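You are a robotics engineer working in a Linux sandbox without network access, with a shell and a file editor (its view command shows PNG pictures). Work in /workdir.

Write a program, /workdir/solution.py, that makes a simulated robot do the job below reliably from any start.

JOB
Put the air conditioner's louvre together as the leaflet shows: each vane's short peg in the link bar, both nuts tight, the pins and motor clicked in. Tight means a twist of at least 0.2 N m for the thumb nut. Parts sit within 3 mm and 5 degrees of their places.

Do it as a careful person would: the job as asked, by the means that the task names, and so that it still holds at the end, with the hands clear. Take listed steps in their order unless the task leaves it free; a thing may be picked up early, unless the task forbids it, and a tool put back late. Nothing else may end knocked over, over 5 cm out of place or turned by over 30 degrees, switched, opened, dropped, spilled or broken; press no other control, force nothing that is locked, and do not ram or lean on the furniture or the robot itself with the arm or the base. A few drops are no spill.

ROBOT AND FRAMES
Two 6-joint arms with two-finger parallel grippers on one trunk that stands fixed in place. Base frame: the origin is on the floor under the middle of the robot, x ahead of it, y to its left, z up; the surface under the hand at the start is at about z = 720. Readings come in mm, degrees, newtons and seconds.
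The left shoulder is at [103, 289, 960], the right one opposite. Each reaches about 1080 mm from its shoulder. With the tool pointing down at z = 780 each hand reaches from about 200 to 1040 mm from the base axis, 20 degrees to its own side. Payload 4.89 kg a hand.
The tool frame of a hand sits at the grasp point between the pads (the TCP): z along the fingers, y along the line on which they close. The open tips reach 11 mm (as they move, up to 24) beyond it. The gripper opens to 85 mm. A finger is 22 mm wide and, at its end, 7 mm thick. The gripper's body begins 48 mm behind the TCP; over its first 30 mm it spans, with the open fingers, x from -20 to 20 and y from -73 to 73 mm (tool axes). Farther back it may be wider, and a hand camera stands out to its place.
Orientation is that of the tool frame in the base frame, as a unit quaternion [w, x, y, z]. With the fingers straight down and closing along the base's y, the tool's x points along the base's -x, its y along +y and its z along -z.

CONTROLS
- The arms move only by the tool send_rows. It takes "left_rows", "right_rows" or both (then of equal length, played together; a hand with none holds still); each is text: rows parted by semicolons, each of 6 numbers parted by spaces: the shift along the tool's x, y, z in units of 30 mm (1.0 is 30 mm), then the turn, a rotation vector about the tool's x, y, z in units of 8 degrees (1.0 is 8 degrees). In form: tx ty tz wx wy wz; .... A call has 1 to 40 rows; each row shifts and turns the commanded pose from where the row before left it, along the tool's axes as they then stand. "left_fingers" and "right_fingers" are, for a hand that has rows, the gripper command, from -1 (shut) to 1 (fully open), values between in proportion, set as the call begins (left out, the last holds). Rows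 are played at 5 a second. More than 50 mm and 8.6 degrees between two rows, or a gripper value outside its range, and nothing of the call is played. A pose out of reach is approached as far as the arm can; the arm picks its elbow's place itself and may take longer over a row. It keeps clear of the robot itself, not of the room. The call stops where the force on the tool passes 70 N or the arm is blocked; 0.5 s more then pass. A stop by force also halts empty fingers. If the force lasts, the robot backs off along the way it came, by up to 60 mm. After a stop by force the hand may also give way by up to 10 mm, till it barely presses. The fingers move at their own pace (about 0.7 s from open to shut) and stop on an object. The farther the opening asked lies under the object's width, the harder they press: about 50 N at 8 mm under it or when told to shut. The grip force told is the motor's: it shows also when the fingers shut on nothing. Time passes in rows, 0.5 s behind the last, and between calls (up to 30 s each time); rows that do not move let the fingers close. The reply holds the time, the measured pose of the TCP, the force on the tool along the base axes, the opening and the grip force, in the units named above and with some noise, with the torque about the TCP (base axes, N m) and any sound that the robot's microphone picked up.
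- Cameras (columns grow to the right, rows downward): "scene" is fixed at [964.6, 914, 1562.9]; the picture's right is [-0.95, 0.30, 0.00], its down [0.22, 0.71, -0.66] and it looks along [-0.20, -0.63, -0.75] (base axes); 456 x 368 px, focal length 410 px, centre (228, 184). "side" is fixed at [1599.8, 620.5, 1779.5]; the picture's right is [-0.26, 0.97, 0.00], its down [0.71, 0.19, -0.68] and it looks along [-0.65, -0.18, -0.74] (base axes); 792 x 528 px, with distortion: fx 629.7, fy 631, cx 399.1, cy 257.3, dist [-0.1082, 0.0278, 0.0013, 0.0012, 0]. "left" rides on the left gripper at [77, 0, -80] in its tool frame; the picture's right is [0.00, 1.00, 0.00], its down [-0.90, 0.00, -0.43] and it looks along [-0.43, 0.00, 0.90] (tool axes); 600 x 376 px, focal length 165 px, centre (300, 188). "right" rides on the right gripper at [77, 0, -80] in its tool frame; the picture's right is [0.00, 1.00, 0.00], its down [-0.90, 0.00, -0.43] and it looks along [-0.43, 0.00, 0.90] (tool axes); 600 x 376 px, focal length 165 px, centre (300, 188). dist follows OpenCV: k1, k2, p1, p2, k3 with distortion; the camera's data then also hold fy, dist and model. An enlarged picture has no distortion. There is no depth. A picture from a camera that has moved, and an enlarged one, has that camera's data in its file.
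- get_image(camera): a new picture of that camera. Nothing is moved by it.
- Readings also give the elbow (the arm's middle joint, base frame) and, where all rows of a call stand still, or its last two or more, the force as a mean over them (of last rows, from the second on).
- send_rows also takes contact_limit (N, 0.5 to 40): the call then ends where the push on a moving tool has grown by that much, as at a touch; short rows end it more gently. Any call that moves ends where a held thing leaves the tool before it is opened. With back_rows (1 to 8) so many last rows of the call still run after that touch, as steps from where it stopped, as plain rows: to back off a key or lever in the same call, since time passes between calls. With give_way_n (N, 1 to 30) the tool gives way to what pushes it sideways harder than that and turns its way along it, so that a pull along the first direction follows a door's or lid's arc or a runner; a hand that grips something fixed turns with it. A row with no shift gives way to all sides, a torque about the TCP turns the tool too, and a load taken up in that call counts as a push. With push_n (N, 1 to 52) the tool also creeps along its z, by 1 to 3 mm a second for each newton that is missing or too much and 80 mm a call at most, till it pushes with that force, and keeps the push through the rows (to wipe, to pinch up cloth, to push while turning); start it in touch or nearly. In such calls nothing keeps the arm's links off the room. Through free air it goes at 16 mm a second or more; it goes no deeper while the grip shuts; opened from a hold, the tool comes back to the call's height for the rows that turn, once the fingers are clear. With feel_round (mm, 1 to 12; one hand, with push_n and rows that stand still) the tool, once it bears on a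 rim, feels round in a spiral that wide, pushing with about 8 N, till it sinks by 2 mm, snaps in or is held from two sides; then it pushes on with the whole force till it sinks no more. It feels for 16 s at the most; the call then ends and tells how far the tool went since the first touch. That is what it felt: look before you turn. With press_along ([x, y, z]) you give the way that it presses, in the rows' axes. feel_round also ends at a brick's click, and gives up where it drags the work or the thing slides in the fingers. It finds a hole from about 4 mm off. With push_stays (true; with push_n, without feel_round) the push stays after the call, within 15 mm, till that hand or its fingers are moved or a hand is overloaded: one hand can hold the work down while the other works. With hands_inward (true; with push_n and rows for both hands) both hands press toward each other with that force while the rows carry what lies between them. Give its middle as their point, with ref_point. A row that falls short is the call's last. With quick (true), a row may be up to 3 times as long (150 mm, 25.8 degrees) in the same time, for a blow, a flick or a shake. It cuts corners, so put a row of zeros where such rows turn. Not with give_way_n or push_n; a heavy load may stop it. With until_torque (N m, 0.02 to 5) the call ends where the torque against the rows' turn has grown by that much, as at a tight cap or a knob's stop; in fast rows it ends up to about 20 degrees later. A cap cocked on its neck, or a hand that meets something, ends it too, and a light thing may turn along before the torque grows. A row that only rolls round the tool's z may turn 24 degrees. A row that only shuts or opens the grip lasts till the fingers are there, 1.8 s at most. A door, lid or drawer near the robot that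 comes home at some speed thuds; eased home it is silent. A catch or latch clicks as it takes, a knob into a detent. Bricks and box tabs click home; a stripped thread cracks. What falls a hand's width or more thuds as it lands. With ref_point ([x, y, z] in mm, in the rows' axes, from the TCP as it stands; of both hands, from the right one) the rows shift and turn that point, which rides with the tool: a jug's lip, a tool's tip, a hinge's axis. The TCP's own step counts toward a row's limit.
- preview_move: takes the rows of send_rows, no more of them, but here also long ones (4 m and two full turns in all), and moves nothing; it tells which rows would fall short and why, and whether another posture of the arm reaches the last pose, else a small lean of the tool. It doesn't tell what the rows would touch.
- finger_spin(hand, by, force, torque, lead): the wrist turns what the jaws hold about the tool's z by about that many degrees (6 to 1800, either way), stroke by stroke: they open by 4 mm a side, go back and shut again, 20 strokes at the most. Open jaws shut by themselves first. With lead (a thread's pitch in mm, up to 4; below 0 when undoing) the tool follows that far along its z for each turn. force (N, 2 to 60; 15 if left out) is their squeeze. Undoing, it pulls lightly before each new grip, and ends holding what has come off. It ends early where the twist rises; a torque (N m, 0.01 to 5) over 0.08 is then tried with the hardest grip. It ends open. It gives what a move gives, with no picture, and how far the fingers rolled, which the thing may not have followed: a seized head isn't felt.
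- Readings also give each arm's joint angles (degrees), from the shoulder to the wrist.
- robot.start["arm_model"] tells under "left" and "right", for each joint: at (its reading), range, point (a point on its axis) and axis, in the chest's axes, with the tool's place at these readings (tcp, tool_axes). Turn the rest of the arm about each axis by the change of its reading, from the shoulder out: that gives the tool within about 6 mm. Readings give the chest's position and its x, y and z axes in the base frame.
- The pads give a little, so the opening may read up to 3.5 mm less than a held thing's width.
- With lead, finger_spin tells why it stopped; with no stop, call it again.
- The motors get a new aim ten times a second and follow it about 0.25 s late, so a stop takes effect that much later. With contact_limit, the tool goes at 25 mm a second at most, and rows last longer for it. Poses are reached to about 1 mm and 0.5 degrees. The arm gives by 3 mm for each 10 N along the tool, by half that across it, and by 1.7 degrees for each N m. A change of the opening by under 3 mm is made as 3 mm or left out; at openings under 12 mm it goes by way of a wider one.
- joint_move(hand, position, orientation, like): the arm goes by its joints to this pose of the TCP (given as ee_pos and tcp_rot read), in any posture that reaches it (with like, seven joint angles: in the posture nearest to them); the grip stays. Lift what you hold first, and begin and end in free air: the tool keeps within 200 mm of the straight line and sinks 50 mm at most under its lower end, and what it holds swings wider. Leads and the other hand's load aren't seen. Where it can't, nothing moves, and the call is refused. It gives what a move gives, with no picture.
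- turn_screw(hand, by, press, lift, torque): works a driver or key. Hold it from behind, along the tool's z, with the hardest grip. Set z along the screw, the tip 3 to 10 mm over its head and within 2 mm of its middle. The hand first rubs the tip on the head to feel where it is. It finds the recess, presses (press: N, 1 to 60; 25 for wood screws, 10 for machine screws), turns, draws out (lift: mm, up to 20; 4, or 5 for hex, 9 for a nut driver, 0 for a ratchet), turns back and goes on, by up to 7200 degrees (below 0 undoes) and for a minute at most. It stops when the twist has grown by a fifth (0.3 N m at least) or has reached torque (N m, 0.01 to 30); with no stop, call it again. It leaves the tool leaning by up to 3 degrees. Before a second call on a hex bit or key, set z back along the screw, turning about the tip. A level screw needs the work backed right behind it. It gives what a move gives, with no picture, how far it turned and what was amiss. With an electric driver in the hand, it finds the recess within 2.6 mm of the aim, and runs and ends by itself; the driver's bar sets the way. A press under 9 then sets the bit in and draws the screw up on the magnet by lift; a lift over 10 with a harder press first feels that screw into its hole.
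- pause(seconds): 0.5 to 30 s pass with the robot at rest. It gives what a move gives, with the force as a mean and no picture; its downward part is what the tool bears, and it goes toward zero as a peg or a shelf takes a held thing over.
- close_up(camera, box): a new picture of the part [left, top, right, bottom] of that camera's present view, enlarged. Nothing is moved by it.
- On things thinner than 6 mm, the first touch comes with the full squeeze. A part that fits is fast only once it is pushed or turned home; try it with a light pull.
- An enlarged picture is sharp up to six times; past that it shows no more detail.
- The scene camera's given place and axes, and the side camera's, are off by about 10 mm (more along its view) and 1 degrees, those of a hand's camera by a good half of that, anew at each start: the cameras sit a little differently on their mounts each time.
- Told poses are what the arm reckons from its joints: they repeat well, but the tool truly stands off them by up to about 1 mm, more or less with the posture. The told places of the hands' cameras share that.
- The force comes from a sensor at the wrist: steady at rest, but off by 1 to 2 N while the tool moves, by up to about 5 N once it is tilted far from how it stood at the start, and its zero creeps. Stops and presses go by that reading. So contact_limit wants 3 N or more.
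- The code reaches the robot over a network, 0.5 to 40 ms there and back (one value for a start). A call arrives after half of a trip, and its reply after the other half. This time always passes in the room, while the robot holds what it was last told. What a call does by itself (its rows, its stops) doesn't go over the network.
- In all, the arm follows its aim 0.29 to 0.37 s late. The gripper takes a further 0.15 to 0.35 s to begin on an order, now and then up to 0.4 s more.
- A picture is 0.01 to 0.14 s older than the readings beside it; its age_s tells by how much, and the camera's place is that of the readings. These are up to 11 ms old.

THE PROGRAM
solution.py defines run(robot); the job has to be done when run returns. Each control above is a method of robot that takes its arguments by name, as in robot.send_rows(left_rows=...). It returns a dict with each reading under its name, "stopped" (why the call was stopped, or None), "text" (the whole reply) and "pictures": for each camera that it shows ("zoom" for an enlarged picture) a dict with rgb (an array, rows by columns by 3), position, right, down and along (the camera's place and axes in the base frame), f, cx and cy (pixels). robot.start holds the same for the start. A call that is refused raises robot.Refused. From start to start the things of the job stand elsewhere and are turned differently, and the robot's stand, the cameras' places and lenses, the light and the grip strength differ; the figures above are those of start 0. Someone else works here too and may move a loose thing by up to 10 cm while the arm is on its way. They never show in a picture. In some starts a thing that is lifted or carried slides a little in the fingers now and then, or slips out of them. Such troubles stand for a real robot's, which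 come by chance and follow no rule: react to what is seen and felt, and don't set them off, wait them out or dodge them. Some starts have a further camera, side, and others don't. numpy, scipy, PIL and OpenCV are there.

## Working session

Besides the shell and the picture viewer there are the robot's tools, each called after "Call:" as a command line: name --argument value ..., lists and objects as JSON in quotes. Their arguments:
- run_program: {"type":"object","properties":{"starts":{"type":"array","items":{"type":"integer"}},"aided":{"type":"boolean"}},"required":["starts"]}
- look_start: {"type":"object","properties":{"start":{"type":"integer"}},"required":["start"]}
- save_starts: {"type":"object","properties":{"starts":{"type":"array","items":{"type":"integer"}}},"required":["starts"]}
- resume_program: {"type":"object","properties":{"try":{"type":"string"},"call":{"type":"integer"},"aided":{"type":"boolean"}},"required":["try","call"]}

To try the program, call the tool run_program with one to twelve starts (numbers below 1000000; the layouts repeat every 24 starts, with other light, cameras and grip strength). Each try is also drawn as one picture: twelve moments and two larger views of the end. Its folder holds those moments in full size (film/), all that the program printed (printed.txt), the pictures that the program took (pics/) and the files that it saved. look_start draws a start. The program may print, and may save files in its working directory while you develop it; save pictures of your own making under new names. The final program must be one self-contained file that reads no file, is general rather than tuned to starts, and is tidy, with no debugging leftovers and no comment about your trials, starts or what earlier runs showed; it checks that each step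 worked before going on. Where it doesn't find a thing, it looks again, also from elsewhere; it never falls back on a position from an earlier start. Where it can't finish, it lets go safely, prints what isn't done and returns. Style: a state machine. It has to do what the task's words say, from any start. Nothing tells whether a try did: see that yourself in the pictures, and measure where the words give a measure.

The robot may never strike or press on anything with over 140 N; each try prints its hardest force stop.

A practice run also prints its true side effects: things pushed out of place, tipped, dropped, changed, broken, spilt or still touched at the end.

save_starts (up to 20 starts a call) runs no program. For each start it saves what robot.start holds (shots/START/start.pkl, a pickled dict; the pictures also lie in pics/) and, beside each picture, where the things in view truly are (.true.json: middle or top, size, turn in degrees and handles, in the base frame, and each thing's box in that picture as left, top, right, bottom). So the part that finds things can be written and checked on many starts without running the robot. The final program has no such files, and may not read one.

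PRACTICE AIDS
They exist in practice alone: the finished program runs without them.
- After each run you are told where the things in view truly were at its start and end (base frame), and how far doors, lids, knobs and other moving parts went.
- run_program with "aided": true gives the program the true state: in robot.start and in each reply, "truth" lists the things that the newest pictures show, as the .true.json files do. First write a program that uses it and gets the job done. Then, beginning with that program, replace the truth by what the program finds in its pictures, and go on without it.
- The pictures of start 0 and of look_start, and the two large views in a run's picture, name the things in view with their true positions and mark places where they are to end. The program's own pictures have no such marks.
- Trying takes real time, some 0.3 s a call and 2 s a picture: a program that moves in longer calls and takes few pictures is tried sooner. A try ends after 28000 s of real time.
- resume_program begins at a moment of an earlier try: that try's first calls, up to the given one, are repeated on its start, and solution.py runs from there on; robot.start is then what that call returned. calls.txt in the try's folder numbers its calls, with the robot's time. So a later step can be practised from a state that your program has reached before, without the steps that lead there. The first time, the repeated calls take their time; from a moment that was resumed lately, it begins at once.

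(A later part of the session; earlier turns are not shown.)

```bash
cd /workdir; cat src/60_plans.py src/70_job.py
```

```text
# ---------------------------------------------------------------- choosing grasps

CLEAR_OF_FRAME = {LINK: 160, VANE: 160, RAIL: 45, NUT: 35, PIN: 45, MOTOR: 45}       # heights over a part's place


def seats(arm, kind, grasp, target):
    """The poses, all alike to the target, in which this arm can fit the part with this grasp."""
    if not is_for_fitting(kind, grasp):
        return []
    spins = [0] if kind is VANE else np.array([0, 180]) + (90 - bearing(grasp.pose.y)) * (kind in ROUND)
    poses = [target @ Pose(R=turn(EZ, spin)) for spin in spins]
    return [pose for pose in poses if arm.reaches(pose @ grasp.pose, CLEAR_OF_FRAME[kind] * EZ)]


def fitting_grasps(arm, kind, target):
    return [grasp for grasp in standard_grasps(kind) if seats(arm, kind, grasp, target)]


class Pick:
    """How a thing is to be picked up."""

    def __init__(self, thing, arm, grasp, opening, cost):
        self.thing, self.arm, self.grasp, self.opening, self.cost = thing, arm, grasp, opening, cost


def is_covered(cell, thing):
    balls = placed(thing.kind.shape.balls, thing.pose)
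    others = [other.body for other in cell.parts if other is not thing]
    return any(gap_to_shapes(balls + [0, 0, rise, 0], others, 1) < -0.5 for rise in (6, 9, 12, 15, 18, 24))


def room_for_fingers(tool, width, bodies):
    """What the lack of room between the bodies costs, and the opening with which the fingers get in best."""
    options = [(np.inf, 0)]
    for margin in MARGINS:
        opening = round(width + 2 * margin)
        balls = placed(np.vstack([hand_balls(opening), hand_balls(round(width))]), tool)
        below = gap_to_shapes(balls, bodies, 2)
        if below > 0.5:
            beside = gap_to_shapes(balls + [0, 0, 2.5, 0], bodies, 3)
            options.append((4 * (3 - beside) + 2 * (2 - below) + 20 / margin - 3, opening))
    return min(options)


def roomiest(thing, arm, grasps, bodies):
    """The best pick by one of these grasps, which all have the same direction; None if none has room."""
    best = None
    for grasp in grasps:
        if best and grasp.cost >= best.cost:
            break
        lack, opening = room_for_fingers(thing.pose @ grasp.pose, grasp.width, bodies)
        if grasp.cost + lack < (best.cost if best else np.inf):
            best = Pick(thing, arm, grasp, opening, grasp.cost + lack)
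    return best


def has_way_in(arm, tool, opening, bodies):
    """Whether the arm can go straight to this pose of the tool, along the fingers."""
    return (arm.reaches(tool, -BACK_OFF * tool.z) and gap_to_shapes(arm.posture(arm.solve(tool))[1], bodies, 20) > 15
            and all(gap_to_shapes(placed(hand_balls(opening), tool.shifted(-back * tool.z)), bodies, 1) > 0.5
                    for back in (8, 16, 30, BACK_OFF)))


def best_pick(cell, things, target):
    """The surest way to pick up one of these things for that target, or with no target just to move it.

    Gives None if there is no way."""
    kind, options = things[0].kind, []
    lasts = {arm: fitting_grasps(arm, kind, target) if target else [] for arm in cell.arms}
    for thing in things:
        burden = 25 * is_covered(cell, thing) + 60 * max(0.85 - thing.support, 0)
        for grasps, flip, arm in itertools.product(pick_grasps(thing, cell.bodies(thing)), (False, True), cell.arms):
            grasps = [grasp.flipped() for grasp in grasps] if flip else grasps
            tool = thing.pose @ grasps[0].pose
            tries = cell.tries_near(tool)
            if tries < 2 and arm.reaches(tool, -BACK_OFF * tool.z):
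                ready = not target or seats(arm, kind, grasps[0], target)
                for passes in [0] if ready else [n for n, fitter in ((1, cell.other(arm)), (2, arm)) if lasts[fitter]]:
                    cost = burden + 7 * passes + 15 * tries + 0.02 * np.linalg.norm(tool.p - arm.base)
                    options.append((cost + grasps[0].cost, cost, thing, arm, grasps, passes))
    picks = []
    for least, cost, thing, arm, grasps, passes in sorted(options, key=lambda option: option[0]):
        if picks and (least >= min(pick.cost for pick in picks) or len(picks) > 9):
            break
        bodies, fitter = cell.bodies(without=thing), cell.other(arm) if passes == 1 else arm
        pick = roomiest(thing, arm, grasps, bodies)
        if (pick and has_way_in(arm, thing.pose @ pick.grasp.pose, pick.opening, bodies)
                and (not passes or any(next_grasps(kind, pick.grasp, passes, lasts[fitter])))):
            pick.cost += cost
            picks.append(pick)
    return min(picks, key=lambda pick: pick.cost, default=None)


def station(cell, giver, taking):
    """The pose, low over a tray, at which the giver can hand its load to the other hand; None if there is none."""
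    grasps = {giver: giver.grasp, cell.other(giver): taking}
    left, right = (grasps[arm].pose for arm in cell.arms)
    axes = axes_from(left.z - right.z, left.z + right.z + 0.2 * left.x)
    middle, bodies = (left.p + right.p) / 2, cell.bodies()
    tray = cell.trays[0].pose.p
    inward = unit(np.array([600, 0, TABLE]) - tray)
    options = grid((0, 70, 140, 240, -70), (0, -70, 70), (90, 120, 150, 190, 240), (0, -20, 20, -40, 40),
                   (0, -20, 20), range(-180, 180, 30))
    for along, aside, height, swing, slope, roll in options[np.argsort(np.abs(options) @ [.15, .3, .3, .25, .3, .1])]:
        rotation = axes_from(turn(heading(swing), slope) @ heading(swing - 90), -EZ) @ turn(EZ, roll) @ axes.T
        pose = Pose(tray + along * inward + aside * np.cross(EZ, inward) + height * EZ - rotation @ middle, rotation)
        groups = []
        for arm, grasp in grasps.items():
            tool = pose @ grasp.pose
            if not arm.reaches(tool, -BACK_OFF * tool.z):
                break
            balls = arm.balls(arm.solve(tool))
            if height_over_table(balls) < 55 or gap_to_shapes(balls, bodies, 30) < ROOM:
                break
            groups.append((balls, arm.posture(arm.solve(tool))[1]))
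        else:
            if min(gap_between(groups[0][0], groups[1][1]), gap_between(groups[0][1], groups[1][0])) > 30:
                return pose
    return None


def next_pass(cell, giver, target):
    """The grasp by which the other hand takes the load on its way to the target, and the load's pose meanwhile.

    Gives None if the load cannot be passed on as it is held."""
    for passes, fitter in ((1, cell.other(giver)), (2, giver)):
        lasts = fitting_grasps(fitter, giver.load, target)
        for taking in itertools.islice(next_grasps(giver.load, giver.grasp, passes, lasts), 4):
            pose = station(cell, giver, taking)
            if pose:
                return taking, pose
    return None


# ---------------------------------------------------------------- making room

EASY_REACH = 800.0          # from an arm's base, level
STRADDLE = 10               # the opening with which the fingertips ride on a thing


def crowding(kind, pose, bodies, margin=16):
    """The share of the floor under and round a lying thing that the bodies take up."""
    balls = placed(evenly(kind.shape.balls, 16), pose)
    ring = np.array([heading(angle)[:2] for angle in range(0, 360, 45)])
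    spots = np.vstack([balls[:, :2], *((ball[:2] + ring * (ball[3] + margin * share)) for ball in balls for share in (0.4, 1))])
    layers = [np.column_stack([spots, np.tile([TABLE + height, radius], (len(spots), 1))]) for height, radius in ((8, 3), (18, 6))]
    return np.mean(gaps_to_shapes(np.vstack(layers), bodies, 1) < 0)


def remoteness(cell, place):
    return max(np.linalg.norm((place - cell.nearest_arm(place).base)[:2]) - EASY_REACH, 0)


def in_the_way(cell, kind, target):
    """The loose parts that lie where a part of that kind has to go in."""
    bodies = [(kind.shape, target.shifted(rise * EZ)) for rise in (0, 15, 30)]
    return [part for part in cell.parts if gap_to_shapes(placed(part.kind.shape.balls, part.pose), bodies, 10) < 8]


def resting_place(cell, arm):
    """The tool's pose for laying its load down as flat as can be, on a free part of a tray."""
    kind, held, bodies = arm.load, arm.grasp.pose.inverse(), cell.bodies()
    stances = []
    for pitch in range(-40, 41, 10):
        tool = pointing_down([0, 0, 0], 0) @ Pose(R=turn(EY, pitch))
        load = placed(kind.shape.balls, tool @ held)
        bottom = height_over_table(np.vstack([load, placed(hand_balls(round(arm.width)), tool)])) + TABLE
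        stances.append((load[:, 2].mean() - bottom + abs(pitch) / 20, tool.shifted(-np.r_[load[:, :2].mean(0), bottom])))
    stance = min(stances, key=lambda entry: entry[0])[1]
    spots = [tray.pose(spot) for tray in cell.trays for spot in grid(range(-125, 126, 25), range(-90, 91, 30), [5])]
    options = []
    for spot, yaw in itertools.product(spots, range(0, 360, 30)):
        tool = Pose(spot, turn(EZ, yaw)) @ stance
        if arm.reaches(tool, BACK_OFF * EZ):
            cost = 1000 * crowding(kind, tool @ held, bodies) + remoteness(cell, spot) + 50 * cell.tries_near(tool)
            options.append((cost + 0.05 * np.linalg.norm(tool.p - arm.pose.p), tool))
    for _, tool in sorted(options, key=lambda option: option[0]):
        if gap_to_shapes(arm.balls(arm.solve(tool), round(arm.width) + 10) + [0, 0, 3, 0], bodies, 3) > 2:
            return tool
    raise Setback(f"there is no room to put the {kind.name} down")


def riding_poses(cell, thing):
    """Arms and poses of their tools at which the fingertips just touch the top of the thing."""
    grip = GRIPS[thing.kind][0]
    if thing.kind in ROUND:
        spots = [thing.pose((grip.low + grip.high) / 2 * EZ)]
    else:
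        spots = [thing.middle + along * thing.pose.R[:, 2 * (thing.kind is VANE)] for along in (0, -35, 35)]
    for lean, spot, arm in itertools.product((0, 15, 30, 42), spots, cell.arms):
        outward = bearing(spot - arm.base)
        for facing in (outward, outward + 180) if lean else bearing(thing.pose.z) + np.array([0, 180]):
            tool = Pose(R=turn(heading(outward - 90), lean)) @ pointing_down([0, 0, 0], facing)
            tips = placed(finger_ends(STRADDLE), tool)
            lowest = tips[tips[:, 2] < tips[:, 2].min() + 1, :3].mean(0)
            for height in np.arange(30, -10, -1.0):
                pose = tool.shifted(spot + height * EZ - lowest)
                if gap_to_shapes(placed(hand_balls(STRADDLE), pose), [thing.body], 1) < 0.3:
                    yield from [(arm, pose, lean)] if arm.reaches(pose, BACK_OFF * EZ) else []
                    break


def best_drag(cell, thing):
    """How the fingertips can best drag a thing that no hand gets hold of: the arm, the tool's pose and the shift."""
    bodies, balls = cell.bodies(without=thing), placed(thing.kind.shape.balls, thing.pose) + [0, 0, 2, 0]
    needed = min(gap_to_shapes(balls, bodies, 1), 0) - 0.7
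    step, moves = 2.5 if thing.kind in ROUND else 10.0, []
    for direction in map(heading, range(0, 360, 15)):
        for shift in np.outer(np.arange(1, 9) * step, direction):
            if gap_to_shapes(balls + [*shift, 0], bodies, 1) < needed:
                break
            off_trays = min(np.abs(tray.pose.local(thing.middle + shift)[:2] * [1 / TRAY_LENGTH, 1 / TRAY_WIDTH]).max()
                            for tray in cell.trays) - 0.5
            moves.append((200 * crowding(thing.kind, thing.pose.shifted(shift), bodies, 12) + 150 * max(off_trays, 0)
                          + 0.5 * remoteness(cell, thing.middle + shift) + 0.05 * np.linalg.norm(shift), shift))
    options = [(cost + 0.3 * lean + 40 * cell.tries_near(pose.shifted(shift)), arm, pose, shift)
               for arm, pose, lean in riding_poses(cell, thing) for cost, shift in moves if np.linalg.norm(shift) > 2.5 * step]
    for _, arm, pose, shift in sorted(options, key=lambda option: option[0]):
        if arm.reaches(pose.shifted(shift), BACK_OFF * EZ) and all(
                gap_to_shapes(placed(hand_balls(STRADDLE), pose.shifted(share * shift)), bodies, 2) > 1
                for share in np.linspace(0, 1, 5)):
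            return arm, pose, shift
    return None


def is_within_reach(cell, frame):
    """Whether all the parts that are left could be fitted if the frame had this pose."""
    return all(any(seats(arm, kind, grasp, (frame @ place).shifted(12 * unit((frame.p - arm.base) * [1, 1, 0])))
                   for arm in cell.arms for grasp in standard_grasps(kind)) for kind, place in LEAFLET[cell.steps_done:])


def frame_shift(cell):
    """The shortest shift that brings the frame within reach, past the other things if that can be."""
    frame, options = cell.frame.pose, []
    balls, bodies = placed(frame_after(0).shape.balls, frame) + [0, 0, 2, -1], cell.bodies(without=cell.frame)
    for swing in (0, -15, 15, -30, 30, -45, 45):
        direction, hits = heading(bearing(cell.nearest_arm(frame.p).base - frame.p) + swing), 0
        for distance in range(10, 150, 10):
            hits += gap_to_shapes(balls + [*(distance * direction), 0], bodies, 1) < 0
            if is_within_reach(cell, frame.shifted((distance - 10) * direction)):
                options.append((distance + 50 * hits, distance * direction))
                break
    if not options:
        raise Setback("the frame is out of reach")
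    return min(options, key=lambda option: option[0])[1]


# ---------------------------------------------------------------- the job

PATIENCE = 14       # setbacks and detours that one step of the leaflet may take


class Job:
    """The assembly as a state machine: each state is a method that gives the next state, or None at the end."""

    def __init__(self, robot):
        self.robot, self.cell = robot, Cell(robot)
        self.wanted, self.pick = [], None       # the parts of which one is to be picked up next, and how
        self.to_fit = True                      # whether it is to be fitted, or only moved
        self.inserted, self.securings = False, 0    # how far the part of this step has come
        self.is_tight = False
        self.offset = None                      # its pose from its place
        self.troubles = self.fumbles = 0        # in this step, and with the part now in hand

    step = property(lambda self: LEAFLET[self.cell.steps_done])
    holder = property(lambda self: next((arm for arm in self.cell.arms if arm.load), None))

    def run(self):
        state = self.calibrate
        while state:
            try:
                state = state()
            except (Setback, self.robot.Refused) as trouble:
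                print(f"Setback: {trouble}")
                self.troubles += 1
                state = self.recover
            if state and self.troubles >= PATIENCE:
                state = self.give_up()

    def calibrate(self):
        for arm in self.cell.arms:
            if not arm.is_calibrated:
                arm.grip(OPEN)
                arm.calibrate()
        return self.survey

    def survey(self):
        self.cell.survey()
        return self.plan

    def plan(self):
        """Decides what the next step of the leaflet calls for."""
        cell = self.cell
        if cell.steps_done == len(LEAFLET):
            return self.finish
        if self.inserted:
            return self.check
        if not is_within_reach(cell, cell.frame.pose):
            return self.fetch_frame
        kind, place = self.step
        self.wanted = in_the_way(cell, kind, cell.frame.pose @ place)[:1] or cell.all_of(kind)
        if not self.wanted:
            raise Setback(f"no {kind.name} is in sight")
        return self.choose

    def fetch_frame(self):
        self.troubles += 1
        slide_frame(self.cell, frame_shift(self.cell))
        return self.plan

    def choose(self):
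        """Looks closely at the wanted parts till there is one that can be picked up."""
        cell, kind, seen = self.cell, self.wanted[0].kind, []
        target = cell.frame.pose @ self.step[1] if kind is self.step[0] else None
        for thing in sorted(self.wanted, key=lambda thing: 200 * is_covered(cell, thing) - 300 * thing.support
                            + np.linalg.norm(thing.middle - cell.nearest_arm(thing.middle).base)):
            if all(np.linalg.norm(thing.middle - part.middle) > 15 for part in seen):
                parts = [part for part in cell.inspect(thing.middle) if part.kind is kind
                         and any(np.linalg.norm(part.middle - other.middle) < 40 for other in self.wanted)]
                self.pick, self.to_fit = parts and best_pick(cell, parts, target), bool(target)
                if self.pick:
                    return self.take
                seen += parts
        self.wanted = sorted((part for part in seen if part in cell.parts), key=lambda part: -part.support)
        if not self.wanted:
            raise Setback(f"the {kind.name} is not where it was seen")
        return self.make_room

    def make_room(self):
        """Moves a part that cannot be picked up for fitting as it lies."""
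        self.troubles += 1
        self.pick, self.to_fit = best_pick(self.cell, self.wanted, None), False
        if self.pick:
            return self.take
        for part in self.wanted:
            plan = best_drag(self.cell, part)
            if plan:
                drag(self.cell, *plan)
                part.pose = part.pose.shifted(plan[2])
                return self.plan
        raise Setback(f"no hand gets at the {self.wanted[0].kind.name}")

    def take(self):
        self.fumbles = 0
        pick_up(self.cell, self.pick)
        return self.carry

    def carry(self):
        """Passes the part from hand to hand till it is held for fitting."""
        arm = self.holder
        if not self.to_fit or self.fumbles > 3:
            lay_down(self.cell, arm)
            return self.plan
        target = self.cell.frame.pose @ self.step[1]
        if seats(arm, arm.load, arm.grasp, target):
            return self.fit
        self.fumbles += 0.5
        self.to_fit = hand_over(self.cell, arm, target)
        self.troubles += not self.to_fit
        return self.carry

    def fit(self):
        for arm in self.cell.arms:
            arm.has_heard_snap = False
        insert(self.cell, self.holder, self.step[1])
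        self.inserted, self.securings, self.is_tight = True, 0, False
        return self.check

    def check(self):
        """Measures where the part sits in the frame."""
        cell, (kind, place) = self.cell, self.step
        self.offset = measure_fitted(cell, kind, place)
        if self.offset is None:
            self.inserted = False
            raise Setback(f"the {kind.name} is not seen in its place")
        is_seated = (self.offset.p[2] < 2 and np.linalg.norm(self.offset.p[:2]) < 2.2
                     and (kind in ROUND or Pose().gap_to(self.offset)[1] < 5))
        if kind is NUT and not (is_seated and self.is_tight):
            return self.screw_down
        if kind in (PIN, MOTOR) and self.securings < 3:
            if not (is_seated and self.securings and any(arm.has_heard_snap for arm in cell.arms)):
                return self.click_in
        if not is_seated:
            self.inserted = False
            cell.parts.append(Thing(kind, cell.frame.pose @ place @ self.offset))
            raise Setback(f"the {kind.name} does not sit right")
        cell.tick_off()
        cell.tried, self.inserted, self.troubles = [], False, 0
        print(f"Done: {kind.name} ({cell.steps_done} of {len(LEAFLET)})")
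        return self.plan

    def screw_down(self):
        self.troubles += 3 * bool(self.securings)
        self.securings += 1
        tighten(self.cell, self.step[1], self.offset)
        self.is_tight = True
        return self.check

    def click_in(self):
        self.securings += 1
        press_home(self.cell, *self.step, self.offset)
        return self.check

    def recover(self):
        """Gets both hands clear, and goes on with what is still in them."""
        cell = self.cell
        for arm in sorted(cell.arms, key=lambda arm: bool(arm.load)):
            if not arm.is_holding:
                arm.load = None
            back_out(cell, arm)
        if cell.is_frame_lost and self.troubles % 3:
            cell.find_frame()
        if self.holder:
            self.fumbles += 1
            return self.carry
        known = cell.frame and not cell.is_frame_lost and (cell.steps_done == len(LEAFLET) or self.inserted
                                or len(cell.all_of(self.step[0])) == cell.missing(self.step[0]))
        return self.plan if known and self.troubles % 3 else self.survey

    def finish(self):
        if np.linalg.norm(self.cell.frame_shift) > 25:
            slide_frame(self.cell, -self.cell.frame_shift)
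        for arm in self.cell.arms:
            self.cell.park(arm)
        print("The louvre is together.")

    def give_up(self):
        cell = self.cell
        for arm in cell.arms:
            for action in (back_out, lay_down, Cell.park):
                try:
                    if arm.load or action is not lay_down:
                        action(cell, arm)
                except (Setback, self.robot.Refused) as trouble:
                    print(f"Setback: {trouble}")
        print("Not done:", ", ".join(kind.name for kind, _ in LEAFLET[cell.steps_done:]) or "clearing away")


def run(robot):
    Job(robot).run()
```

```bash
cd /workdir; cat src/65_skills.py; cat dev/lib2.py
```

```text
# ---------------------------------------------------------------- measuring at close range

FINE = (3, 2.2, 1.5, 1, 0.8, 0.6, 0.5, 0.4)     # how far edges are looked for, round by round
UNLIKELY = (0.012, 0.003)       # the support that a pose has to gain for each mm and degree off the expected one
IN_HAND, IN_OTHER_HAND = (4, 0.5, 4, 5, 10, 5), (1, 1, 1, 1.5, 1.5, 1.5)        # how far a pose may be off
ON_TABLE, IN_FRAME = (3, 3, 0.5, 0.03, 0.03, 1), (1.5, 1.5, 3, 2, 2, 4)


def corners_of(shape, pose, margin=6):
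    """Points that a picture has to take in to show the whole body."""
    balls = placed(evenly(shape.balls, 60), pose)
    return (balls[:, None, :3] + (balls[:, 3:, None] + margin) * np.vstack([np.eye(3), -np.eye(3)])).reshape(-1, 3)


def track(shape, expected, view, slack, anchor, turns, shifts):
    """The pose of a body that is expected at a pose but may have turned and shifted about the anchor, and how sure it is."""
    starts = []
    for rotation in turns:
        start = anchor @ Pose(R=rotation) @ anchor.inverse() @ expected
        scores = view.agreement(shape, start, shifts @ anchor.R.T, 3)
        starts.append((scores.max(), start.shifted(anchor.R @ shifts[scores.argmax()])))
    options = []
    for start in [expected] + [start for _, start in sorted(starts, key=lambda entry: -entry[0])[:3]]:
        pose, quality = fit(shape, start, [view], FINE, slack, anchor)
        options.append((pose, quality - np.dot(anchor.gap_to(pose @ expected.inverse() @ anchor), UNLIKELY)))
    return max(options, key=lambda option: option[1])


def check_hold(arm):
    if not -3.5 < arm.width - arm.grasp.width < 2.5:
        raise Setback(f"the {arm.load.name} is not in the {arm.name} hand as it should be")


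def locate_load(arm, tool, view, slack):
    """The pose of the arm's load in a picture of either hand. The load may have slid or swung between the pads."""
    pose, quality = track(arm.load.shape, tool @ arm.grasp.pose.inverse(), view, slack, tool.shifted(18 * tool.z),
                          [turn(EY, pitch) for pitch in np.arange(-40, 41, 2.5)],
                          grid(np.arange(-12, 12.1, 1), [0], np.arange(-6, 12.1, 1)))
    if quality < DOUBTFUL:
        raise Setback(f"the {arm.load.name} is not seen in the {arm.name} hand")
    return pose


def measure_load(arm, view):
    """Finds from a picture of the hand's own camera how the load sits in the fingers, unless these hide it."""
    check_hold(arm)
    if len(view.outline(arm.load.shape, arm.load_pose)[0]) >= 20:
        arm.grasp = Grasp(arm.grasp.grip, locate_load(arm, view.tool, view, IN_HAND).inverse() @ view.tool)


def look_at_load(arm, screens=()):
    measure_load(arm, arm.look_at(corners_of(arm.load.shape, arm.load_pose), screens))


def measure_frame(cell, view, place):
    """Renews the frame's pose from what the picture shows round that place in it."""
    frame = cell.frame
    pose, quality = track(frame.kind.shape, frame.pose, view, ON_TABLE, frame.pose @ place,
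                          [turn(EZ, yaw) for yaw in np.arange(-8, 8.1, 1)], grid(range(-10, 11), range(-10, 11), [0]))
    if quality < DOUBTFUL + 0.1:
        cell.is_frame_lost = True
        raise Setback("the frame is not where it was")
    frame.pose = Pose(pose.p, turn(EZ, bearing(pose.x)))


def measure_fitted(cell, kind, place):
    """Looks at the part at that place, if need be from several sides; gives its pose from the place, or None."""
    middle, view = (cell.frame.pose @ place)(kind.shape.bounds[0]), None
    arm = min(cell.arms, key=lambda arm: np.linalg.norm(arm.pose.p - middle))
    for _ in range(3):
        if view or np.linalg.norm(arm.pose.p - middle) > 150:
            arm = cell.nearest_arm(middle)
            cell.travel(arm, cell.vantage(arm, middle, 200 + kind.shape.bounds[1], view))
        target = cell.frame.pose @ place
        view = arm.look_at(corners_of(kind.shape, target, 35), [(kind.shape, target)])
        measure_frame(cell, view, place)
        target, view.screens[1:] = cell.frame.pose @ place, cell.screens()
        pose, quality = track(kind.shape, target, view, IN_FRAME, target, [np.eye(3)], np.outer(np.arange(0, 11, 0.5), EZ))
        if quality > DOUBTFUL:
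            return target.inverse() @ pose
    return None


# ---------------------------------------------------------------- picking up, passing on and moving aside

SQUEEZE = {VANE: 6, LINK: 6}        # by how much the opening asked is too small, where not by the most
HARD_SQUEEZE = 10
STILL = [np.zeros(6)]


def close_on(arm, kind, width, goal):
    """Goes the last of the way to a grasp, stopping at a touch, and shuts the fingers; backs off if that fails."""
    opening = arm.asked
    arm.arrive(goal.shifted(-24 * goal.z))
    left = arm.feel_toward(goal, 2.5)
    if left < 3.5:
        if left:
            arm.shift(-1.0 * goal.z)
        arm.grip(width - SQUEEZE.get(kind, HARD_SQUEEZE))
        if -3.5 < arm.width - width < 2.5:
            return
        arm.grip(opening)
    arm.shift(-BACK_OFF * goal.z, 12)
    raise Setback(f"the fingers did not get {'hold of' if left < 3.5 else 'down to'} the {kind.name}")


def let_go(arm, way):
    arm.grip(arm.width + 8)
    arm.load = None
    arm.shift(way, 10)


def pick_up(cell, pick):
    thing, arm, grasp = pick.thing, pick.arm, pick.grasp
    goal = thing.pose @ grasp.pose
    cell.tried.append(goal)
    cell.travel(arm, goal.shifted(-BACK_OFF * goal.z), pick.opening)
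    view = arm.look_at(corners_of(*thing.body), cell.bodies(without=thing))
    pose, quality = fit(thing.kind.shape, thing.pose, [view], FINE[1:], (1, 1, 0.4, 2, 2, 2), Pose(goal.p))
    if quality < 0.6 * thing.support:
        raise Setback(f"the {thing.kind.name} is no longer where it was seen")
    close_on(arm, thing.kind, grasp.width, goal.shifted(pose(grasp.tips) - thing.pose(grasp.tips)))
    cell.parts.remove(thing)
    arm.load, arm.grasp = thing.kind, Grasp(grasp.grip, pose.inverse() @ arm.pose)
    if arm.shift(20 * EZ, 5, contact_limit=20) or arm.shift(45 * EZ, 15):
        cell.parts.append(thing)
        let_go(arm, -BACK_OFF * goal.z)
        raise Setback(f"the {thing.kind.name} did not come up")
    look_at_load(arm)


def hand_over(cell, giver, target):
    """Passes the load to the other hand; gives whether there was a way to do so."""
    taker, kind = cell.other(giver), giver.load
    for _ in range(3):
        plan = next_pass(cell, giver, target)
        if plan is None:
            return False
        taking, pose = plan
        cell.travel(giver, pose @ giver.grasp.pose)
        look_at_load(giver)
        goal = giver.load_pose @ taking.pose
        if hands_gap(giver.grasp, taking) > 1 and taker.reaches(goal, -BACK_OFF * goal.z):
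            cell.travel(taker, goal.shifted(-BACK_OFF * goal.z), taking.width + 2 * MARGINS[0])
            view = taker.look_at(corners_of(kind.shape, giver.load_pose, 10), [(giver.hand, giver.pose)])
            pose = locate_load(giver, giver.pose, view, IN_OTHER_HAND)
            if max(goal.gap_to(pose @ taking.pose)) < 4:
                break
            giver.grasp = Grasp(giver.grasp.grip, pose.inverse() @ giver.pose)
    else:
        raise Setback(f"the {kind.name} does not keep its place in the {giver.name} hand")
    close_on(taker, kind, taking.width, pose @ taking.pose)
    taker.load, taker.grasp = kind, Grasp(taking.grip, pose.inverse() @ taker.pose)
    let_go(giver, -BACK_OFF * giver.pose.z)
    cell.park(giver)
    look_at_load(taker)
    return True


def lay_down(cell, arm):
    goal = resting_place(cell, arm)
    cell.travel(arm, goal.shifted(BACK_OFF * EZ))
    arm.feel_toward(goal.shifted(-1.5 * EZ), 4)
    cell.parts.append(Thing(arm.load, arm.load_pose))
    let_go(arm, BACK_OFF * EZ)


def drag(cell, arm, pose, shift):
    """Sets the fingertips on a thing and drags it along."""
    cell.tried.append(pose.shifted(shift))
    cell.travel(arm, pose.shifted(BACK_OFF * EZ), STRADDLE)
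    arm.arrive(pose.shifted(12 * EZ))
    if arm.feel_toward(pose.shifted(-8 * EZ), 1.0):
        arm.shift(shift, 2.5, contact_limit=10)
    arm.shift(4 * EZ, 1)
    arm.shift(BACK_OFF * EZ, 15)


def slide_frame(cell, shift):
    """Takes the frame by a post and slides it over the table."""
    grasps = [pointing_down([x, 0, POST_HEIGHT + 4], facing) for x in STUDS for facing in (0, 180)]
    options = [(np.linalg.norm(cell.frame.pose(grasp.p) - arm.base), arm, grasp) for grasp in grasps for arm in cell.arms
               if all(arm.reaches((cell.frame.pose @ grasp).shifted(by), 70 * EZ) for by in (0, shift))]
    if not options:
        raise Setback("no hand reaches a post of the frame")
    _, arm, grasp = min(options, key=lambda option: option[0])

    def look():
        around = cell.frame.pose(grasp.p + grid((-60, 60), (-60, 60), (-120, 20)))
        measure_frame(cell, arm.look_at(around), Pose(grasp.p))

    cell.travel(arm, (cell.frame.pose @ grasp).shifted(70 * EZ), POST_WIDTH + 2 * MARGINS[0])
    look()
    close_on(arm, cell.frame.kind, POST_WIDTH, cell.frame.pose @ grasp)
    start = arm.pose.p
    arm.shift(shift, 4, contact_limit=25)
    cell.frame.pose = cell.frame.pose.shifted((arm.pose.p - start) * [1, 1, 0])
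    cell.frame_shift += (arm.pose.p - start) * [1, 1, 0]
    let_go(arm, 70 * EZ)
    look()


def draw_out(arm, way):
    """Stops pushing and moves the hand that way, unless something holds it back; gives whether it came free."""
    arm.aim = arm.pose
    arm.follow([], rest=2)
    return not arm.shift(way, 4, contact_limit=TOUCH + 1)


def back_out(cell, arm):
    """Takes a hand that is close to something a little away: along its fingers or upward, as there is more room."""
    arm.aim = arm.pose
    if cell.clearance(arm, arm.joints) > ROOM:
        return
    options = []
    for way in (-BACK_OFF * arm.pose.z, BACK_OFF * EZ):
        stops = [arm.solve(arm.pose.shifted(share * way)) for share in (0.15, 0.4, 1)]
        if all(joints is not None for joints in stops):
            options.append((sum(cell.clearance(arm, joints) for joints in stops), way))
    if options:
        way = max(options, key=lambda option: option[0])[1]
        if not draw_out(arm, way):
            let_go(arm, -BACK_OFF * arm.pose.z)


# ---------------------------------------------------------------- fitting

ENTRY = {LINK: CHANNEL_DEPTH, VANE: 16, RAIL: 22, NUT: 12, PIN: SHANK, MOTOR: SHANK}      # height at the first touch
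ENTERED = {LINK: 2.5, VANE: 2.5, RAIL: 2.5, NUT: 8.5, PIN: 11, MOTOR: 11}       # height at which the hand may let go
PROBES = ((0, 0), (0, 0), (1.5, 0), (-1.5, 0), (0, 1.3), (0, -1.3))             # where it is tried, from its place
SNUG, TIGHT = 0.06, 0.32        # N m
HOLD_DOWN = 25      # the push that keeps the frame from turning along with a nut


def lookout(cell, arm, seat):
    """Where the load hangs, from its seat, while the camera sees it and the seat: over it, or else beside it."""
    height = ENTRY[arm.load] + 7
    for aside in {VANE: (0, -65, 70), RAIL: (-65, 70)}.get(arm.load, ()):
        offset = aside * cell.frame.pose.y + (height + 12 * bool(aside)) * EZ
        tool = (seat @ arm.grasp.pose).shifted(offset)
        eye, marks = cell.frame.pose.local(tool(CAMERA_MOUNT.p)), cell.frame.pose.local(seat.p + np.array([8 * EZ, offset]))
        if (arm.reaches(tool, (CLEAR_OF_FRAME[arm.load] - offset[2]) * EZ)
                and not cell.frame.kind.shape.hides(eye, marks, 2).any()):
            return offset
    return height * EZ


def look_at_seat(cell, arm, place):
    """Measures the load and the frame round its place in one picture; gives the pose in which the load is to end."""
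    shape = arm.load.shape
    around = np.vstack([corners_of(shape, arm.load_pose), corners_of(shape, cell.frame.pose @ place, 35)])
    view = arm.look_at(around, cell.screens())
    measure_load(arm, view)
    view.screens.append((shape, arm.load_pose))
    measure_frame(cell, view, place)
    return cell.frame.pose @ place


def line_up(cell, arm, place):
    """Brings the load close to its place; gives the place as it is turned for this grasp."""
    kind = arm.load
    seat = min(seats(arm, kind, arm.grasp, cell.frame.pose @ place),
               key=lambda pose: abs(arm.solve(pose @ arm.grasp.pose)[5]))
    low, place = lookout(cell, arm, seat), cell.frame.pose.inverse() @ seat
    cell.travel(arm, (seat @ arm.grasp.pose).shifted([*low[:2], CLEAR_OF_FRAME[kind]]))
    arm.arrive((look_at_seat(cell, arm, place) @ arm.grasp.pose).shifted(low))
    look_at_seat(cell, arm, place)
    return place


def rolls(*stretches):
    """Twists that roll the tool, from pairs of degrees a row and number of rows."""
    return [np.r_[0, 0, 0, 0, 0, np.radians(angle)] for angle, count in stretches for _ in range(count)]


def insert(cell, arm, place):
    """Lowers the load into its place and lets go of it. Where it lands on the rim, it is lifted and aimed anew."""
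    kind, place = arm.load, line_up(cell, arm, place)

    def height():
        return (cell.frame.pose @ place).local(arm.load_pose.p)[2]

    for probe in PROBES:
        goal = (cell.frame.pose @ place @ arm.grasp.pose).shifted(cell.frame.pose.R[:, :2] @ probe)
        arm.arrive(goal.shifted((ENTRY[kind] + 3) * EZ))
        arm.feel_toward(goal.shifted(-3 * EZ), 2, 12)
        if kind in (VANE, NUT) and ENTERED[kind] < height() < max(ENTRY[kind] - 6, 11):
            arm.press(4 if kind is VANE else 10, rolls((1.5, 7), (-1.5, 14), (1.5, 7)))
        look_at_seat(cell, arm, place)
        excess = height() - ENTRY[kind]
        if height() < ENTERED[kind] or not draw_out(arm, (3 - excess) * EZ):
            let_go(arm, 45 * EZ)
            return
        if abs(excess) < 4:     # it stood on the rim, which tells its distance better than the picture does
            sight = arm.load_pose.p - arm.pose(arm.mount.p)
            arm.grasp = Grasp(arm.grasp.grip, arm.load_pose.shifted(-excess * sight / sight[2]).inverse() @ arm.pose)
    raise Setback(f"the {kind.name} did not go in")


def over_place(cell, place, height):
    """An arm, and the pose of its tool straight over a place in the frame with the fingers closing across the frame."""
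    poses = [cell.frame.pose @ pointing_down(place.p + height * EZ, facing) for facing in (0, 180)]
    options = [(arm.pose.gap_to(pose), arm, pose) for arm in cell.arms for pose in poses if arm.reaches(pose, 30 * EZ)]
    if not options:
        raise Setback("no hand reaches over the frame")
    return min(options, key=lambda option: sum(option[0]))[1:]


def tighten(cell, place, offset):
    """Spins down the nut that sits at that offset from its place, then turns it on till the wrist feels it tight."""
    width = GRIPS[NUT][0].width
    arm, pose = over_place(cell, place, offset.p[2] + 10 + fingertip(width))
    pose = pose.shifted(cell.frame.pose.R @ (offset.p * [1, 1, 0]))
    cell.travel(arm, pose.shifted(30 * EZ), width + 10)
    if arm.feel_toward(pose, 3) > 3:
        raise Setback("the fingers did not get down to the thumb nut")
    for _ in range(4):
        if arm.call("finger_spin", hand=arm.name, by=1080, lead=1.0, torque=SNUG, force=15)["stopped"]:
            break
    arm.unwind()
    zero, twist = arm.read("wrist_torque")[2], 0.0
    arm.grip(width - HARD_SQUEEZE)
    for _ in range(10):
        arm.press(HOLD_DOWN, 3 * STILL + rolls((0.5, 8 if twist > 2 * SNUG else 14)))
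        twist = arm.read("wrist_torque")[2] - zero
        if twist > TIGHT or not arm.is_holding:
            break
    let_go(arm, 45 * EZ)
    if twist < TIGHT:
        raise Setback("the thumb nut did not come tight")


def press_home(cell, kind, place, offset):
    """Presses with the shut fingertips on the head of the pin or motor that sits at that offset from its place."""
    arm, pose = over_place(cell, place, offset.p[2] + GRIPS[kind][0].high + fingertip(0))
    cell.travel(arm, pose.shifted(15 * EZ), 0)
    arm.feel_toward(pose.shifted(-3 * EZ), 2)
    arm.press(52, 10 * STILL)
    arm.shift(10 * EZ, 5)
    arm.shift(20 * EZ, width=40)

import pickle,time,os,sys
np.set_printoptions(precision=2,suppress=True,linewidth=170,legacy='1.25')
NFIT=[0]; T0=time.time(); NCALL=[0]; RESUME=None
LOG=open('log.txt','a',buffering=1)
def log(*a): print('[%d]'%NCALL[0],*a,file=LOG)
_print=print
def print(*a,**k):
    if 'file' in k: return _print(*a,**k)
    log('>>>',*a)
    if not str(a[0]).startswith('Done'): _print('[%d]'%NCALL[0],' '.join(map(str,a))[:150])
KINDS={k.name:k for k in (PARTS_TRAY,VANE_TRAY)+PARTS}; SHAPES={id(k.shape):k.name for k in KINDS.values()}
_call=Arm.call
def _logged(self,control,**k):
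    r=_call(self,control,**k); NCALL[0]+=1
    if control!='close_up':
        rows=k.get(self.name+'_rows',''); opts={a.split('_')[-1] if a.endswith('fingers') else a:round(b,2) if isinstance(b,float) else b for a,b in k.items() if not a.endswith('_rows')}
        log(self.name[0],control[:6],rows.count(';')+1,opts or '',self.pose.p,'w%.1f'%self.width,'F',self.read('ft_force'),'STOP '+str(r['stopped'])[11:95] if r.get('stopped') else '',
            ' | '.join(l for l in r['text'].split('\n') if not l.startswith(('left','right','chest','clock','stopped','stops so'))))
    return r
Arm.call=_logged
def overlay(views,bodies,text,name):
    ims=[]
    for v in views:
        im=(255*(v.rgb[:,:,::-1]/255.)**.7).astype(np.uint8)
        for shape,pose in bodies:
            for r in v.match(shape,pose,0.5):
                ok=r[8]>0.1 and abs(r[6])<0.35+0.8*r[7]
                cv2.circle(im,tuple(int(x) for x in np.round(v.project(r[:3])*8)),7,(0,255,0) if ok else (0,0,255),-1,cv2.LINE_AA,3)
        cv2.putText(im,text,(5,15),0,0.5,(0,255,255),1); ims.append(im)
    os.makedirs('fits',exist_ok=True)
    for i,im in enumerate(ims): cv2.imwrite('fits/%s%s.jpg'%(name,'abcdefgh'[i] if len(ims)>1 else ''),im)
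def report(who,shape,start,views,anchor,pose,q):
    a=anchor or start; tw=Pose().twist_to(a.inverse()@pose@start.inverse()@a); name='%04d'%NCALL[0]+'_'+who[:9]
    log('   fit',who,SHAPES.get(id(shape),'frame'),'q%.2f'%q,'d',tw[:3],np.degrees(tw[3:])); overlay(views,[(shape,pose)],'%s %.2f'%(name,q),name)
_fit,_track=fit,track
def fit(shape,start,views,reaches,slack,anchor=None):
    pose,q=_fit(shape,start,views,reaches,slack,anchor); who=sys._getframe(1).f_code.co_name
    if who in('pick_up','hand_over'): report(who,shape,start,views,anchor,pose,q)
    if who=='calibrate': log('calibrated %.2f'%q)
    return pose,q
def track(shape,start,view,slack,anchor,turns,shifts):
    pose,q=_track(shape,start,view,slack,anchor,turns,shifts); report(sys._getframe(1).f_code.co_name.replace('measure_',''),shape,start,[view],anchor,pose,q); return pose,q
def desc(k,g): return 'grip%d slant %d tips %s'%(GRIPS[k].index(g.grip),angle_between(g.pose.z,-EZ),np.round(g.tips,1))
def brief(T): return '; '.join('%s %d,%d,%d/%d q%d'%(t.kind.name.split()[-1],*t.middle,angle_between(t.pose.z,EZ),100*t.support) for t in T)
VIEWS=[]; _view_of,_survey,_inspect,_best_pick=Cell.view_of,Cell.survey,Cell.inspect,best_pick
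def view_of(s,*a,**k): VIEWS.append(_view_of(s,*a,**k)); del VIEWS[:-8]; return VIEWS[-1]
def keep(name,V): pickle.dump([dict(rgb=v.rgb,f=v.f,cx=v.centre[0]+.5,cy=v.centre[1]+.5,cam=(v.camera.p,v.camera.R),tool=(v.tool.p,v.tool.R),w=50) for v in V],open(name,'wb'))
def survey(s):
    try: _survey(s)
    finally: keep('survey_%d.pkl'%NCALL[0],VIEWS)
    log('survey frame',s.frame.pose.p,'%.1f'%bearing(s.frame.pose.x),brief([s.frame,*s.trays,*s.parts]))
def inspect(s,t):
    P=_inspect(s,t); log('inspected',t,brief(P)); n='%04d_inspect'%NCALL[0]; overlay(VIEWS[-2:],[p.body for p in s.parts],n,n); return P
def best_pick(c,T,target):
    t=time.process_time(); p=_best_pick(c,T,target)
    log('pick',*((p.arm.name,desc(p.thing.kind,p.grasp),'lean %d'%angle_between((p.thing.pose@p.grasp.pose).z,-EZ),'open',p.opening,'cost %.0f'%p.cost,p.thing.middle) if p else ['none']),'cpu %.1f'%(time.process_time()-t)); return p
Cell.view_of,Cell.survey,Cell.inspect=view_of,survey,inspect
def store(j,name):
    c=j.cell; T=lambda L:[(t.kind.name,t.pose.p,t.pose.R,t.support) for t in L if t]; os.makedirs('states',exist_ok=True)
    pickle.dump(dict(call=NCALL[0],state=name,frame=T([c.frame]),trays=T(c.trays),parts=T(c.parts),steps=c.steps_done,surveys=c.surveys,shift=c.frame_shift,tried=[(p.p,p.R) for p in c.tried],
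        job=dict(to_fit=j.to_fit,inserted=j.inserted,securings=j.securings,is_tight=j.is_tight,troubles=j.troubles,fumbles=j.fumbles),
        arms=[((a.mount.p,a.mount.R),a.load and (a.load.name,GRIPS[a.load].index(a.grasp.grip),a.grasp.pose.p,a.grasp.pose.R),a.asked) for a in c.arms]),open('states/%d.pkl'%NCALL[0],'wb'))
def restore(j,path):
    c=j.cell; d=pickle.load(open(path,'rb')); K={**KINDS,'frame':frame_after(d['steps'])}; T=lambda L:[Thing(K[a],Pose(p,R),s) for a,p,R,s in L]
    NCALL[0]=d['call']; c.frame=(T(d['frame'])+[None])[0]; c.trays=T(d['trays']); c.parts=T(d['parts']); c.steps_done=d['steps']; c.surveys=d['surveys']; c.frame_shift=d['shift']; c.tried=[Pose(*p) for p in d['tried']]
    if c.trays: c.surroundings[1:]=[(BACKGROUND,c.far_side())]
    j.__dict__.update(d['job'])
    for a,(m,l,w) in zip(c.arms,d['arms']):
        a.mount=Pose(*m); a.asked=w; a.is_calibrated=True
        if l: a.load=KINDS[l[0]]; a.grasp=Grasp(GRIPS[a.load][l[1]],Pose(l[2],l[3]))
    return d['state']
class Halt(Exception): pass
STOP=lambda j,name: False
PREP=lambda j: None
def _wrap(name):
    f=getattr(Job,name)
    def g(s):
        if name=='calibrate' and RESUME and not NCALL[0]:
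            st=restore(s,'/workdir/runs/'+RESUME); return PREP(s) or getattr(s,st)
        a=s.holder; log('==',name,'step',s.cell.steps_done,'t%.0f'%s.cell.arms[0].readings['clock'],*([a.name,desc(a.load,a.grasp)] if a else []))
        if name in('plan','carry','check','survey','recover'): store(s,name)
        if STOP(s,name): raise Halt()
        return f(s)
    setattr(Job,name,g)
for _n in [n for n,f in vars(Job).items() if callable(f) and n not in('run','__init__')]: _wrap(_n)
def run(robot):
    try: Job(robot).run()
    except Halt: pass
    except Exception as e:
        import traceback; tb=traceback.extract_tb(e.__traceback__); m=('CRASH',repr(e),' < '.join(f'{f.name}:{f.lineno}' for f in tb[::-1][:7])); _print(*m); log(*m)
    finally: log('wall %.0f cpu %.0f'%(time.time()-T0,time.process_time()))
```

```bash
cd /workdir; ls runs | tail -20; tail -qn1 runs/021_*/log.txt; cat dev/ed.py dev/truth.py l.sh; ls runs/021_start48; head -c 1500 dev/mock.py
```

```text
022_start76
022_start77
022_start78
022_start79
022_start80
022_start81
022_start82
022_start83
023_start84
023_start85
023_start86
023_start87
023_start88
023_start89
023_start90
023_start91
023_start92
023_start93
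023_start94
023_start95
[907] wall 4007 cpu 265
[893] wall 4152 cpu 503
[274] wall 844 cpu 229
[895] wall 4250 cpu 265
class F:
    def __init__(s,p): s.p='/workdir/src/'+p+'.py'; s.s=open(s.p).read()
    def rep(s,a,b):
        assert a in s.s,a; s.s=s.s.replace(a,b); return s
    def between(s,a,b,new):
        i=s.s.index(a); j=s.s.index(b,i) if b else len(s.s); s.s=s.s[:i]+new+s.s[j:]; return s
    def save(s): open(s.p,'w').write(s.s)
import json,glob
def things(n):
    best=[]
    for f in glob.glob(f'/workdir/shots/{n%24}/pics/*.true.json'):
        t=json.load(open(f))['things']
        if len(t)>len(best): best=t
    return best
#!/bin/bash
# l.sh run [from to]: the log without plain moves
d=$(ls -d /workdir/runs/$1* | head -1); [ "$1" = - ] && d=$(ls -d /workdir/runs/* | tail -1)
awk -v a=${2:-0} -v b=${3:-99999} '{n=substr($1,2)+0} n>=a&&n<=b' $d/log.txt | grep -v "^\[[0-9]*\] [lr] send_r [0-9]*  \[[^a-z]*w[^a-z]*$" | grep -v "^\[[0-9]*\] [lr] send_r [0-9]* {'fingers': [-0-9.]*} \[[^a-z]*w[^a-z]*$" | sed "s/  */ /g; s/\[ /[/g; s/(left hand): //; s/(right hand): //; s/the force on the tool changed by as much as.*asked/touch/; s/'contact_limit'/cl/" | cut -c1-${W:-260}
calls.txt
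film
film.png
fits
log.txt
pics
printed.txt
solution.py
states
survey_24.pkl
survey_800.pkl
class Mock:
    def __init__(s,n=0):
        s.start={k:v for k,v in pickle.load(open(f'/workdir/shots/{n%24}/start.pkl','rb')).items() if k!='pictures'}; s.rd=dict(s.start); s.rows=0; s.calls=0
        s.arms={h:Arm(None,h,s.rd) for h in('left','right')}
    class Refused(Exception): pass
    def send_rows(s,**k):
        s.calls+=1
        for h,a in s.arms.items():
            if h+'_rows' in k:
                P=a.pose; q=a.joints
                for r in k[h+'_rows'].split(';'):
                    t=np.array(r.split(),float); s.rows+=1
                    assert np.linalg.norm(t[:3])*30<50 and (np.linalg.norm(t[3:])*8<8.6 or (np.linalg.norm(t[3:5])<1e-3 and abs(t[5])*8<=24)),t
                    P=P.nudged(t*np.repeat([30,np.radians(8)],3)); q1=a.solve(P)
                    if q1 is not None: q=q1
                    else: print('   mock: no ik on the way',h,q)
                s.rd[h+'_ee_pos']=P.p; s.rd[h+'_tcp_rot']=np.roll(Rotation.from_matrix(P.R).as_quat(),1); s.rd[h+'_joint angles']=np.insert(q,2,0)
                if h+'_fingers' in k: s.rd[h+'_grip_width']=(k[h+'_fingers']+1)*42.5
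        return dict(s.rd,stopped=None,text='')
    def close_up(s,camera,box):
        c=s.arms[camera].pose@CAMERA_MOUNT; z=600/(box[2]-box[0])
        return dict(pictures=dict(zoom=dict(rgb=np.full((376,600,3),100,np.uint8),f=165.2*z,cx=(300-box[0])*z,cy=(188-box[1])*z,along=c.z,down=c.y)))
```

```bash
cd /workdir; W=200 ./l.sh 021_start48 765 830 | cut -c1-200 | head -60
```

```text
[765] inspected [530.34 130.5 728.76] pin 530,130,729/89 q89
[765] pick left grip0 slant 89 tips [1.8 -0.8 6. ] lean 25 open 18 cost 54 [530.2 130.57 729.03] cpu 1.6
[765] == take step 16 t1820
[767] fit pick_up pin q0.98 d [1.36 -0.4 -0.16] [0.92 0. 0.25]
[769] l send_r 10 {cl: 4.0} [546.7 134.6 749.7] w18.1 F [0.3 -1.2 0.2] STOP row 10 touch; the comma 
[773] >>> Setback: the fingers did not get hold of the pin
[773] == recover step 16 t1840
[773] == plan step 16 t1840
[773] == choose step 16 t1840
[777] inspected [530.2 130.57 729.03] pin 530,130,727/89 q90
[777] pick none cpu 1.5
[777] == make_room step 16 t1844
[777] pick left grip2 slant 90 tips [6. 9. -3.4] lean 1 open 35 cost 58 [530.89 130.55 727.95] cpu 1.4
[777] == take step 16 t1844
[779] fit pick_up pin q0.96 d [0.08 -0.52 0.05] [-0.58 0.4 -0.23]
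[781] l send_r 10 {cl: 4.0} [537.3 137.4 754.9] w34.8 F [0. -1.8 0.3] STOP row 9 touch; the comman 
[782] >>> Setback: the fingers did not get down to the pin
[782] == recover step 16 t1855
[782] == survey step 16 t1855
[800] survey frame [764.73 241.11 743.71] 144.2 frame 764,241,809/0 q62; tray 506,-35,729/0 q81; tray 949,406,727/0 q68; pin 529,130,728/92 q85; motor 397,-49,738/93 q58
[800] == plan step 16 t1879
[800] == choose step 16 t1879
[804] inspected [529.98 130.5 728.03] pin 530,130,728/88 q89
[804] pick none cpu 2.6
[804] == make_room step 16 t1898
[804] pick left grip2 slant 89 tips [1.5 9.7 -3.4] lean 15 open 38 cost 55 [530.9 130.56 728.19] cpu 1.7
[804] == take step 16 t1898
[806] fit pick_up pin q0.88 d [0.06 -0.56 -0.08] [-0.22 0.92 0.11]
[808] l send_r 10 {cl: 4.0} [532.3 130.6 757.8] w38.1 F [0.4 -2.4 -0.1] STOP row 9 touch; the comman 
[809] >>> Setback: the fingers did not get down to the pin
[809] == recover step 16 t1910
[809] == plan step 16 t1910
[809] == choose step 16 t1910
[813] inspected [530.9 130.56 728.19] pin 530,130,728/88 q88
[813] pick none cpu 2.8
[813] == make_room step 16 t1914
[813] pick left grip2 slant 90 tips [4.3 8.2 -3.4] lean 14 open 38 cost 65 [530.82 130.37 728.39] cpu 1.4
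[813] == take step 16 t1914
[815] fit pick_up pin q0.96 d [-0.03 -0.29 0.05] [-0.22 0.98 0.18]
[817] l send_r 10 {cl: 4.0} [539. 142.4 748.1] w38.1 F [0.9 -0.7 1. ] 
[819] l send_r 5 {cl: 20} [538.7 142.4 767.7] w30.7 F [-0.4 -1.7 -0.4] 
[821] fit locate_load pin q0.95 d [-0.05 0.26 0.49] [-0.37 -0.81 -0.4 ]
[821] == carry step 16 t1929 left grip2 slant 91 tips [4.1 8.6 -3.1]
[823] l send_r 13 {cl: 4.0} [489.5 121.3 754.1] w30.7 F [-0.4 -2.6 -0.4] STOP row 13 touch; the comma 
[825] == plan step 16 t1940
[825] == choose step 16 t1940
[829] inspected [479.96 118.87 731.91] pin 480,119,731/89 q87
[829] pick right grip1 slant 89 tips [4.8 -1.3 -12.8] lean 0 open 19 cost 26 [480.51 119.54 731.75] cpu 2.2
[829] == take step 16 t1943
```

```bash
cd /workdir; W=200 ./l.sh 021_start50 728 775 | cut -c1-200 | head -50
```

```text
[729] inspected [608.54 54.78 727.39] pin 608,54,727/91 q88
[729] pick none cpu 18.5
[729] == make_room step 16 t1829
[729] pick left grip2 slant 90 tips [5. 7.5 -3.4] lean 1 open 38 cost 37 [608.39 54.93 727.25] cpu 11.0
[729] == take step 16 t1829
[731] fit pick_up pin q0.96 d [-0.01 -0.05 0.08] [-0.33 0.09 -0.19]
[733] l send_r 10 {cl: 4.0} [614.4 60.4 752.9] w38.1 F [0.6 0.2 0.3] STOP row 10 touch; the comma 
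[734] >>> Setback: the fingers did not get down to the pin
[734] == recover step 16 t1866
[734] == plan step 16 t1866
[734] == choose step 16 t1866
[738] inspected [608.39 54.93 727.25] pin 608,55,726/90 q86
[738] pick none cpu 18.9
[738] == make_room step 16 t1870
[738] pick left grip2 slant 89 tips [2.9 8.5 -3.4] lean 14 open 38 cost 43 [608.45 55.15 726.89] cpu 11.0
[738] == take step 16 t1870
[740] fit pick_up pin q0.94 d [-0.2 -0.17 0.11] [-0.53 -0.01 -0.52]
[742] l send_r 10 {cl: 4.0} [610.7 54.1 756.6] w38.1 F [0.4 -0.7 2. ] STOP row 8 touch; the comman 
[743] >>> Setback: the fingers did not get down to the pin
[743] == recover step 16 t1906
[743] == plan step 16 t1906
[743] == choose step 16 t1906
[747] inspected [608.45 55.15 726.89] pin 608,54,726/90 q85
[747] pick none cpu 20.7
[747] == make_room step 16 t1910
[747] pick left grip2 slant 89 tips [-1. 9.8 -3.4] lean 30 open 38 cost 54 [608.54 54.83 727. ] cpu 11.1
[747] == take step 16 t1910
[749] fit pick_up pin q0.86 d [-0.09 -0.1 -0.04] [-0.27 0. -0.16]
[751] l send_r 10 {cl: 4.0} [607.6 47.6 757. ] w38.1 F [0.4 -1. 2.7] STOP row 8 touch; the comman 
[752] >>> Setback: the fingers did not get down to the pin
[752] == recover step 16 t1946
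[752] == survey step 16 t1946
[770] survey frame [693.44 154.74 743.9 ] -66.8 frame 693,154,809/0 q95; tray 507,-36,729/0 q73; tray 942,390,727/0 q75; pin 608,55,726/90 q92; motor 1022,121,738/6 q71
[770] == plan step 16 t1973
[770] == choose step 16 t1973
[774] inspected [608.16 55.03 727. ] pin 608,54,726/89 q84
[774] pick none cpu 17.8
[774] == make_room step 16 t1992
[774] pick left grip2 slant 90 tips [4. 7.5 -3.4] lean 0 open 38 cost 60 [608.49 54.98 726.87] cpu 10.6
[774] == take step 16 t1992
```

```bash
cd /workdir; ls runs/021_start50/fits | grep -E "^07(2|3|4)" ; python3 -c "
import cv2,numpy as np
a=[cv2.imread('runs/021_start50/fits/'+n) for n in ('0729_inspecta.jpg','0729_inspectb.jpg','0731_pick_up.jpg')]+[cv2.imread('runs/021_start48/fits/0779_pick_up.jpg')]
cv2.imwrite('v/a.png',np.vstack([np.hstack(a[:2]),np.hstack(a[2:])]))"
```

```text
0724_fitted.jpg
0724_frame.jpg
0729_inspecta.jpg
0729_inspectb.jpg
0731_pick_up.jpg
0738_inspecta.jpg
0738_inspectb.jpg
0740_pick_up.jpg
0747_inspecta.jpg
0747_inspectb.jpg
0749_pick_up.jpg
```

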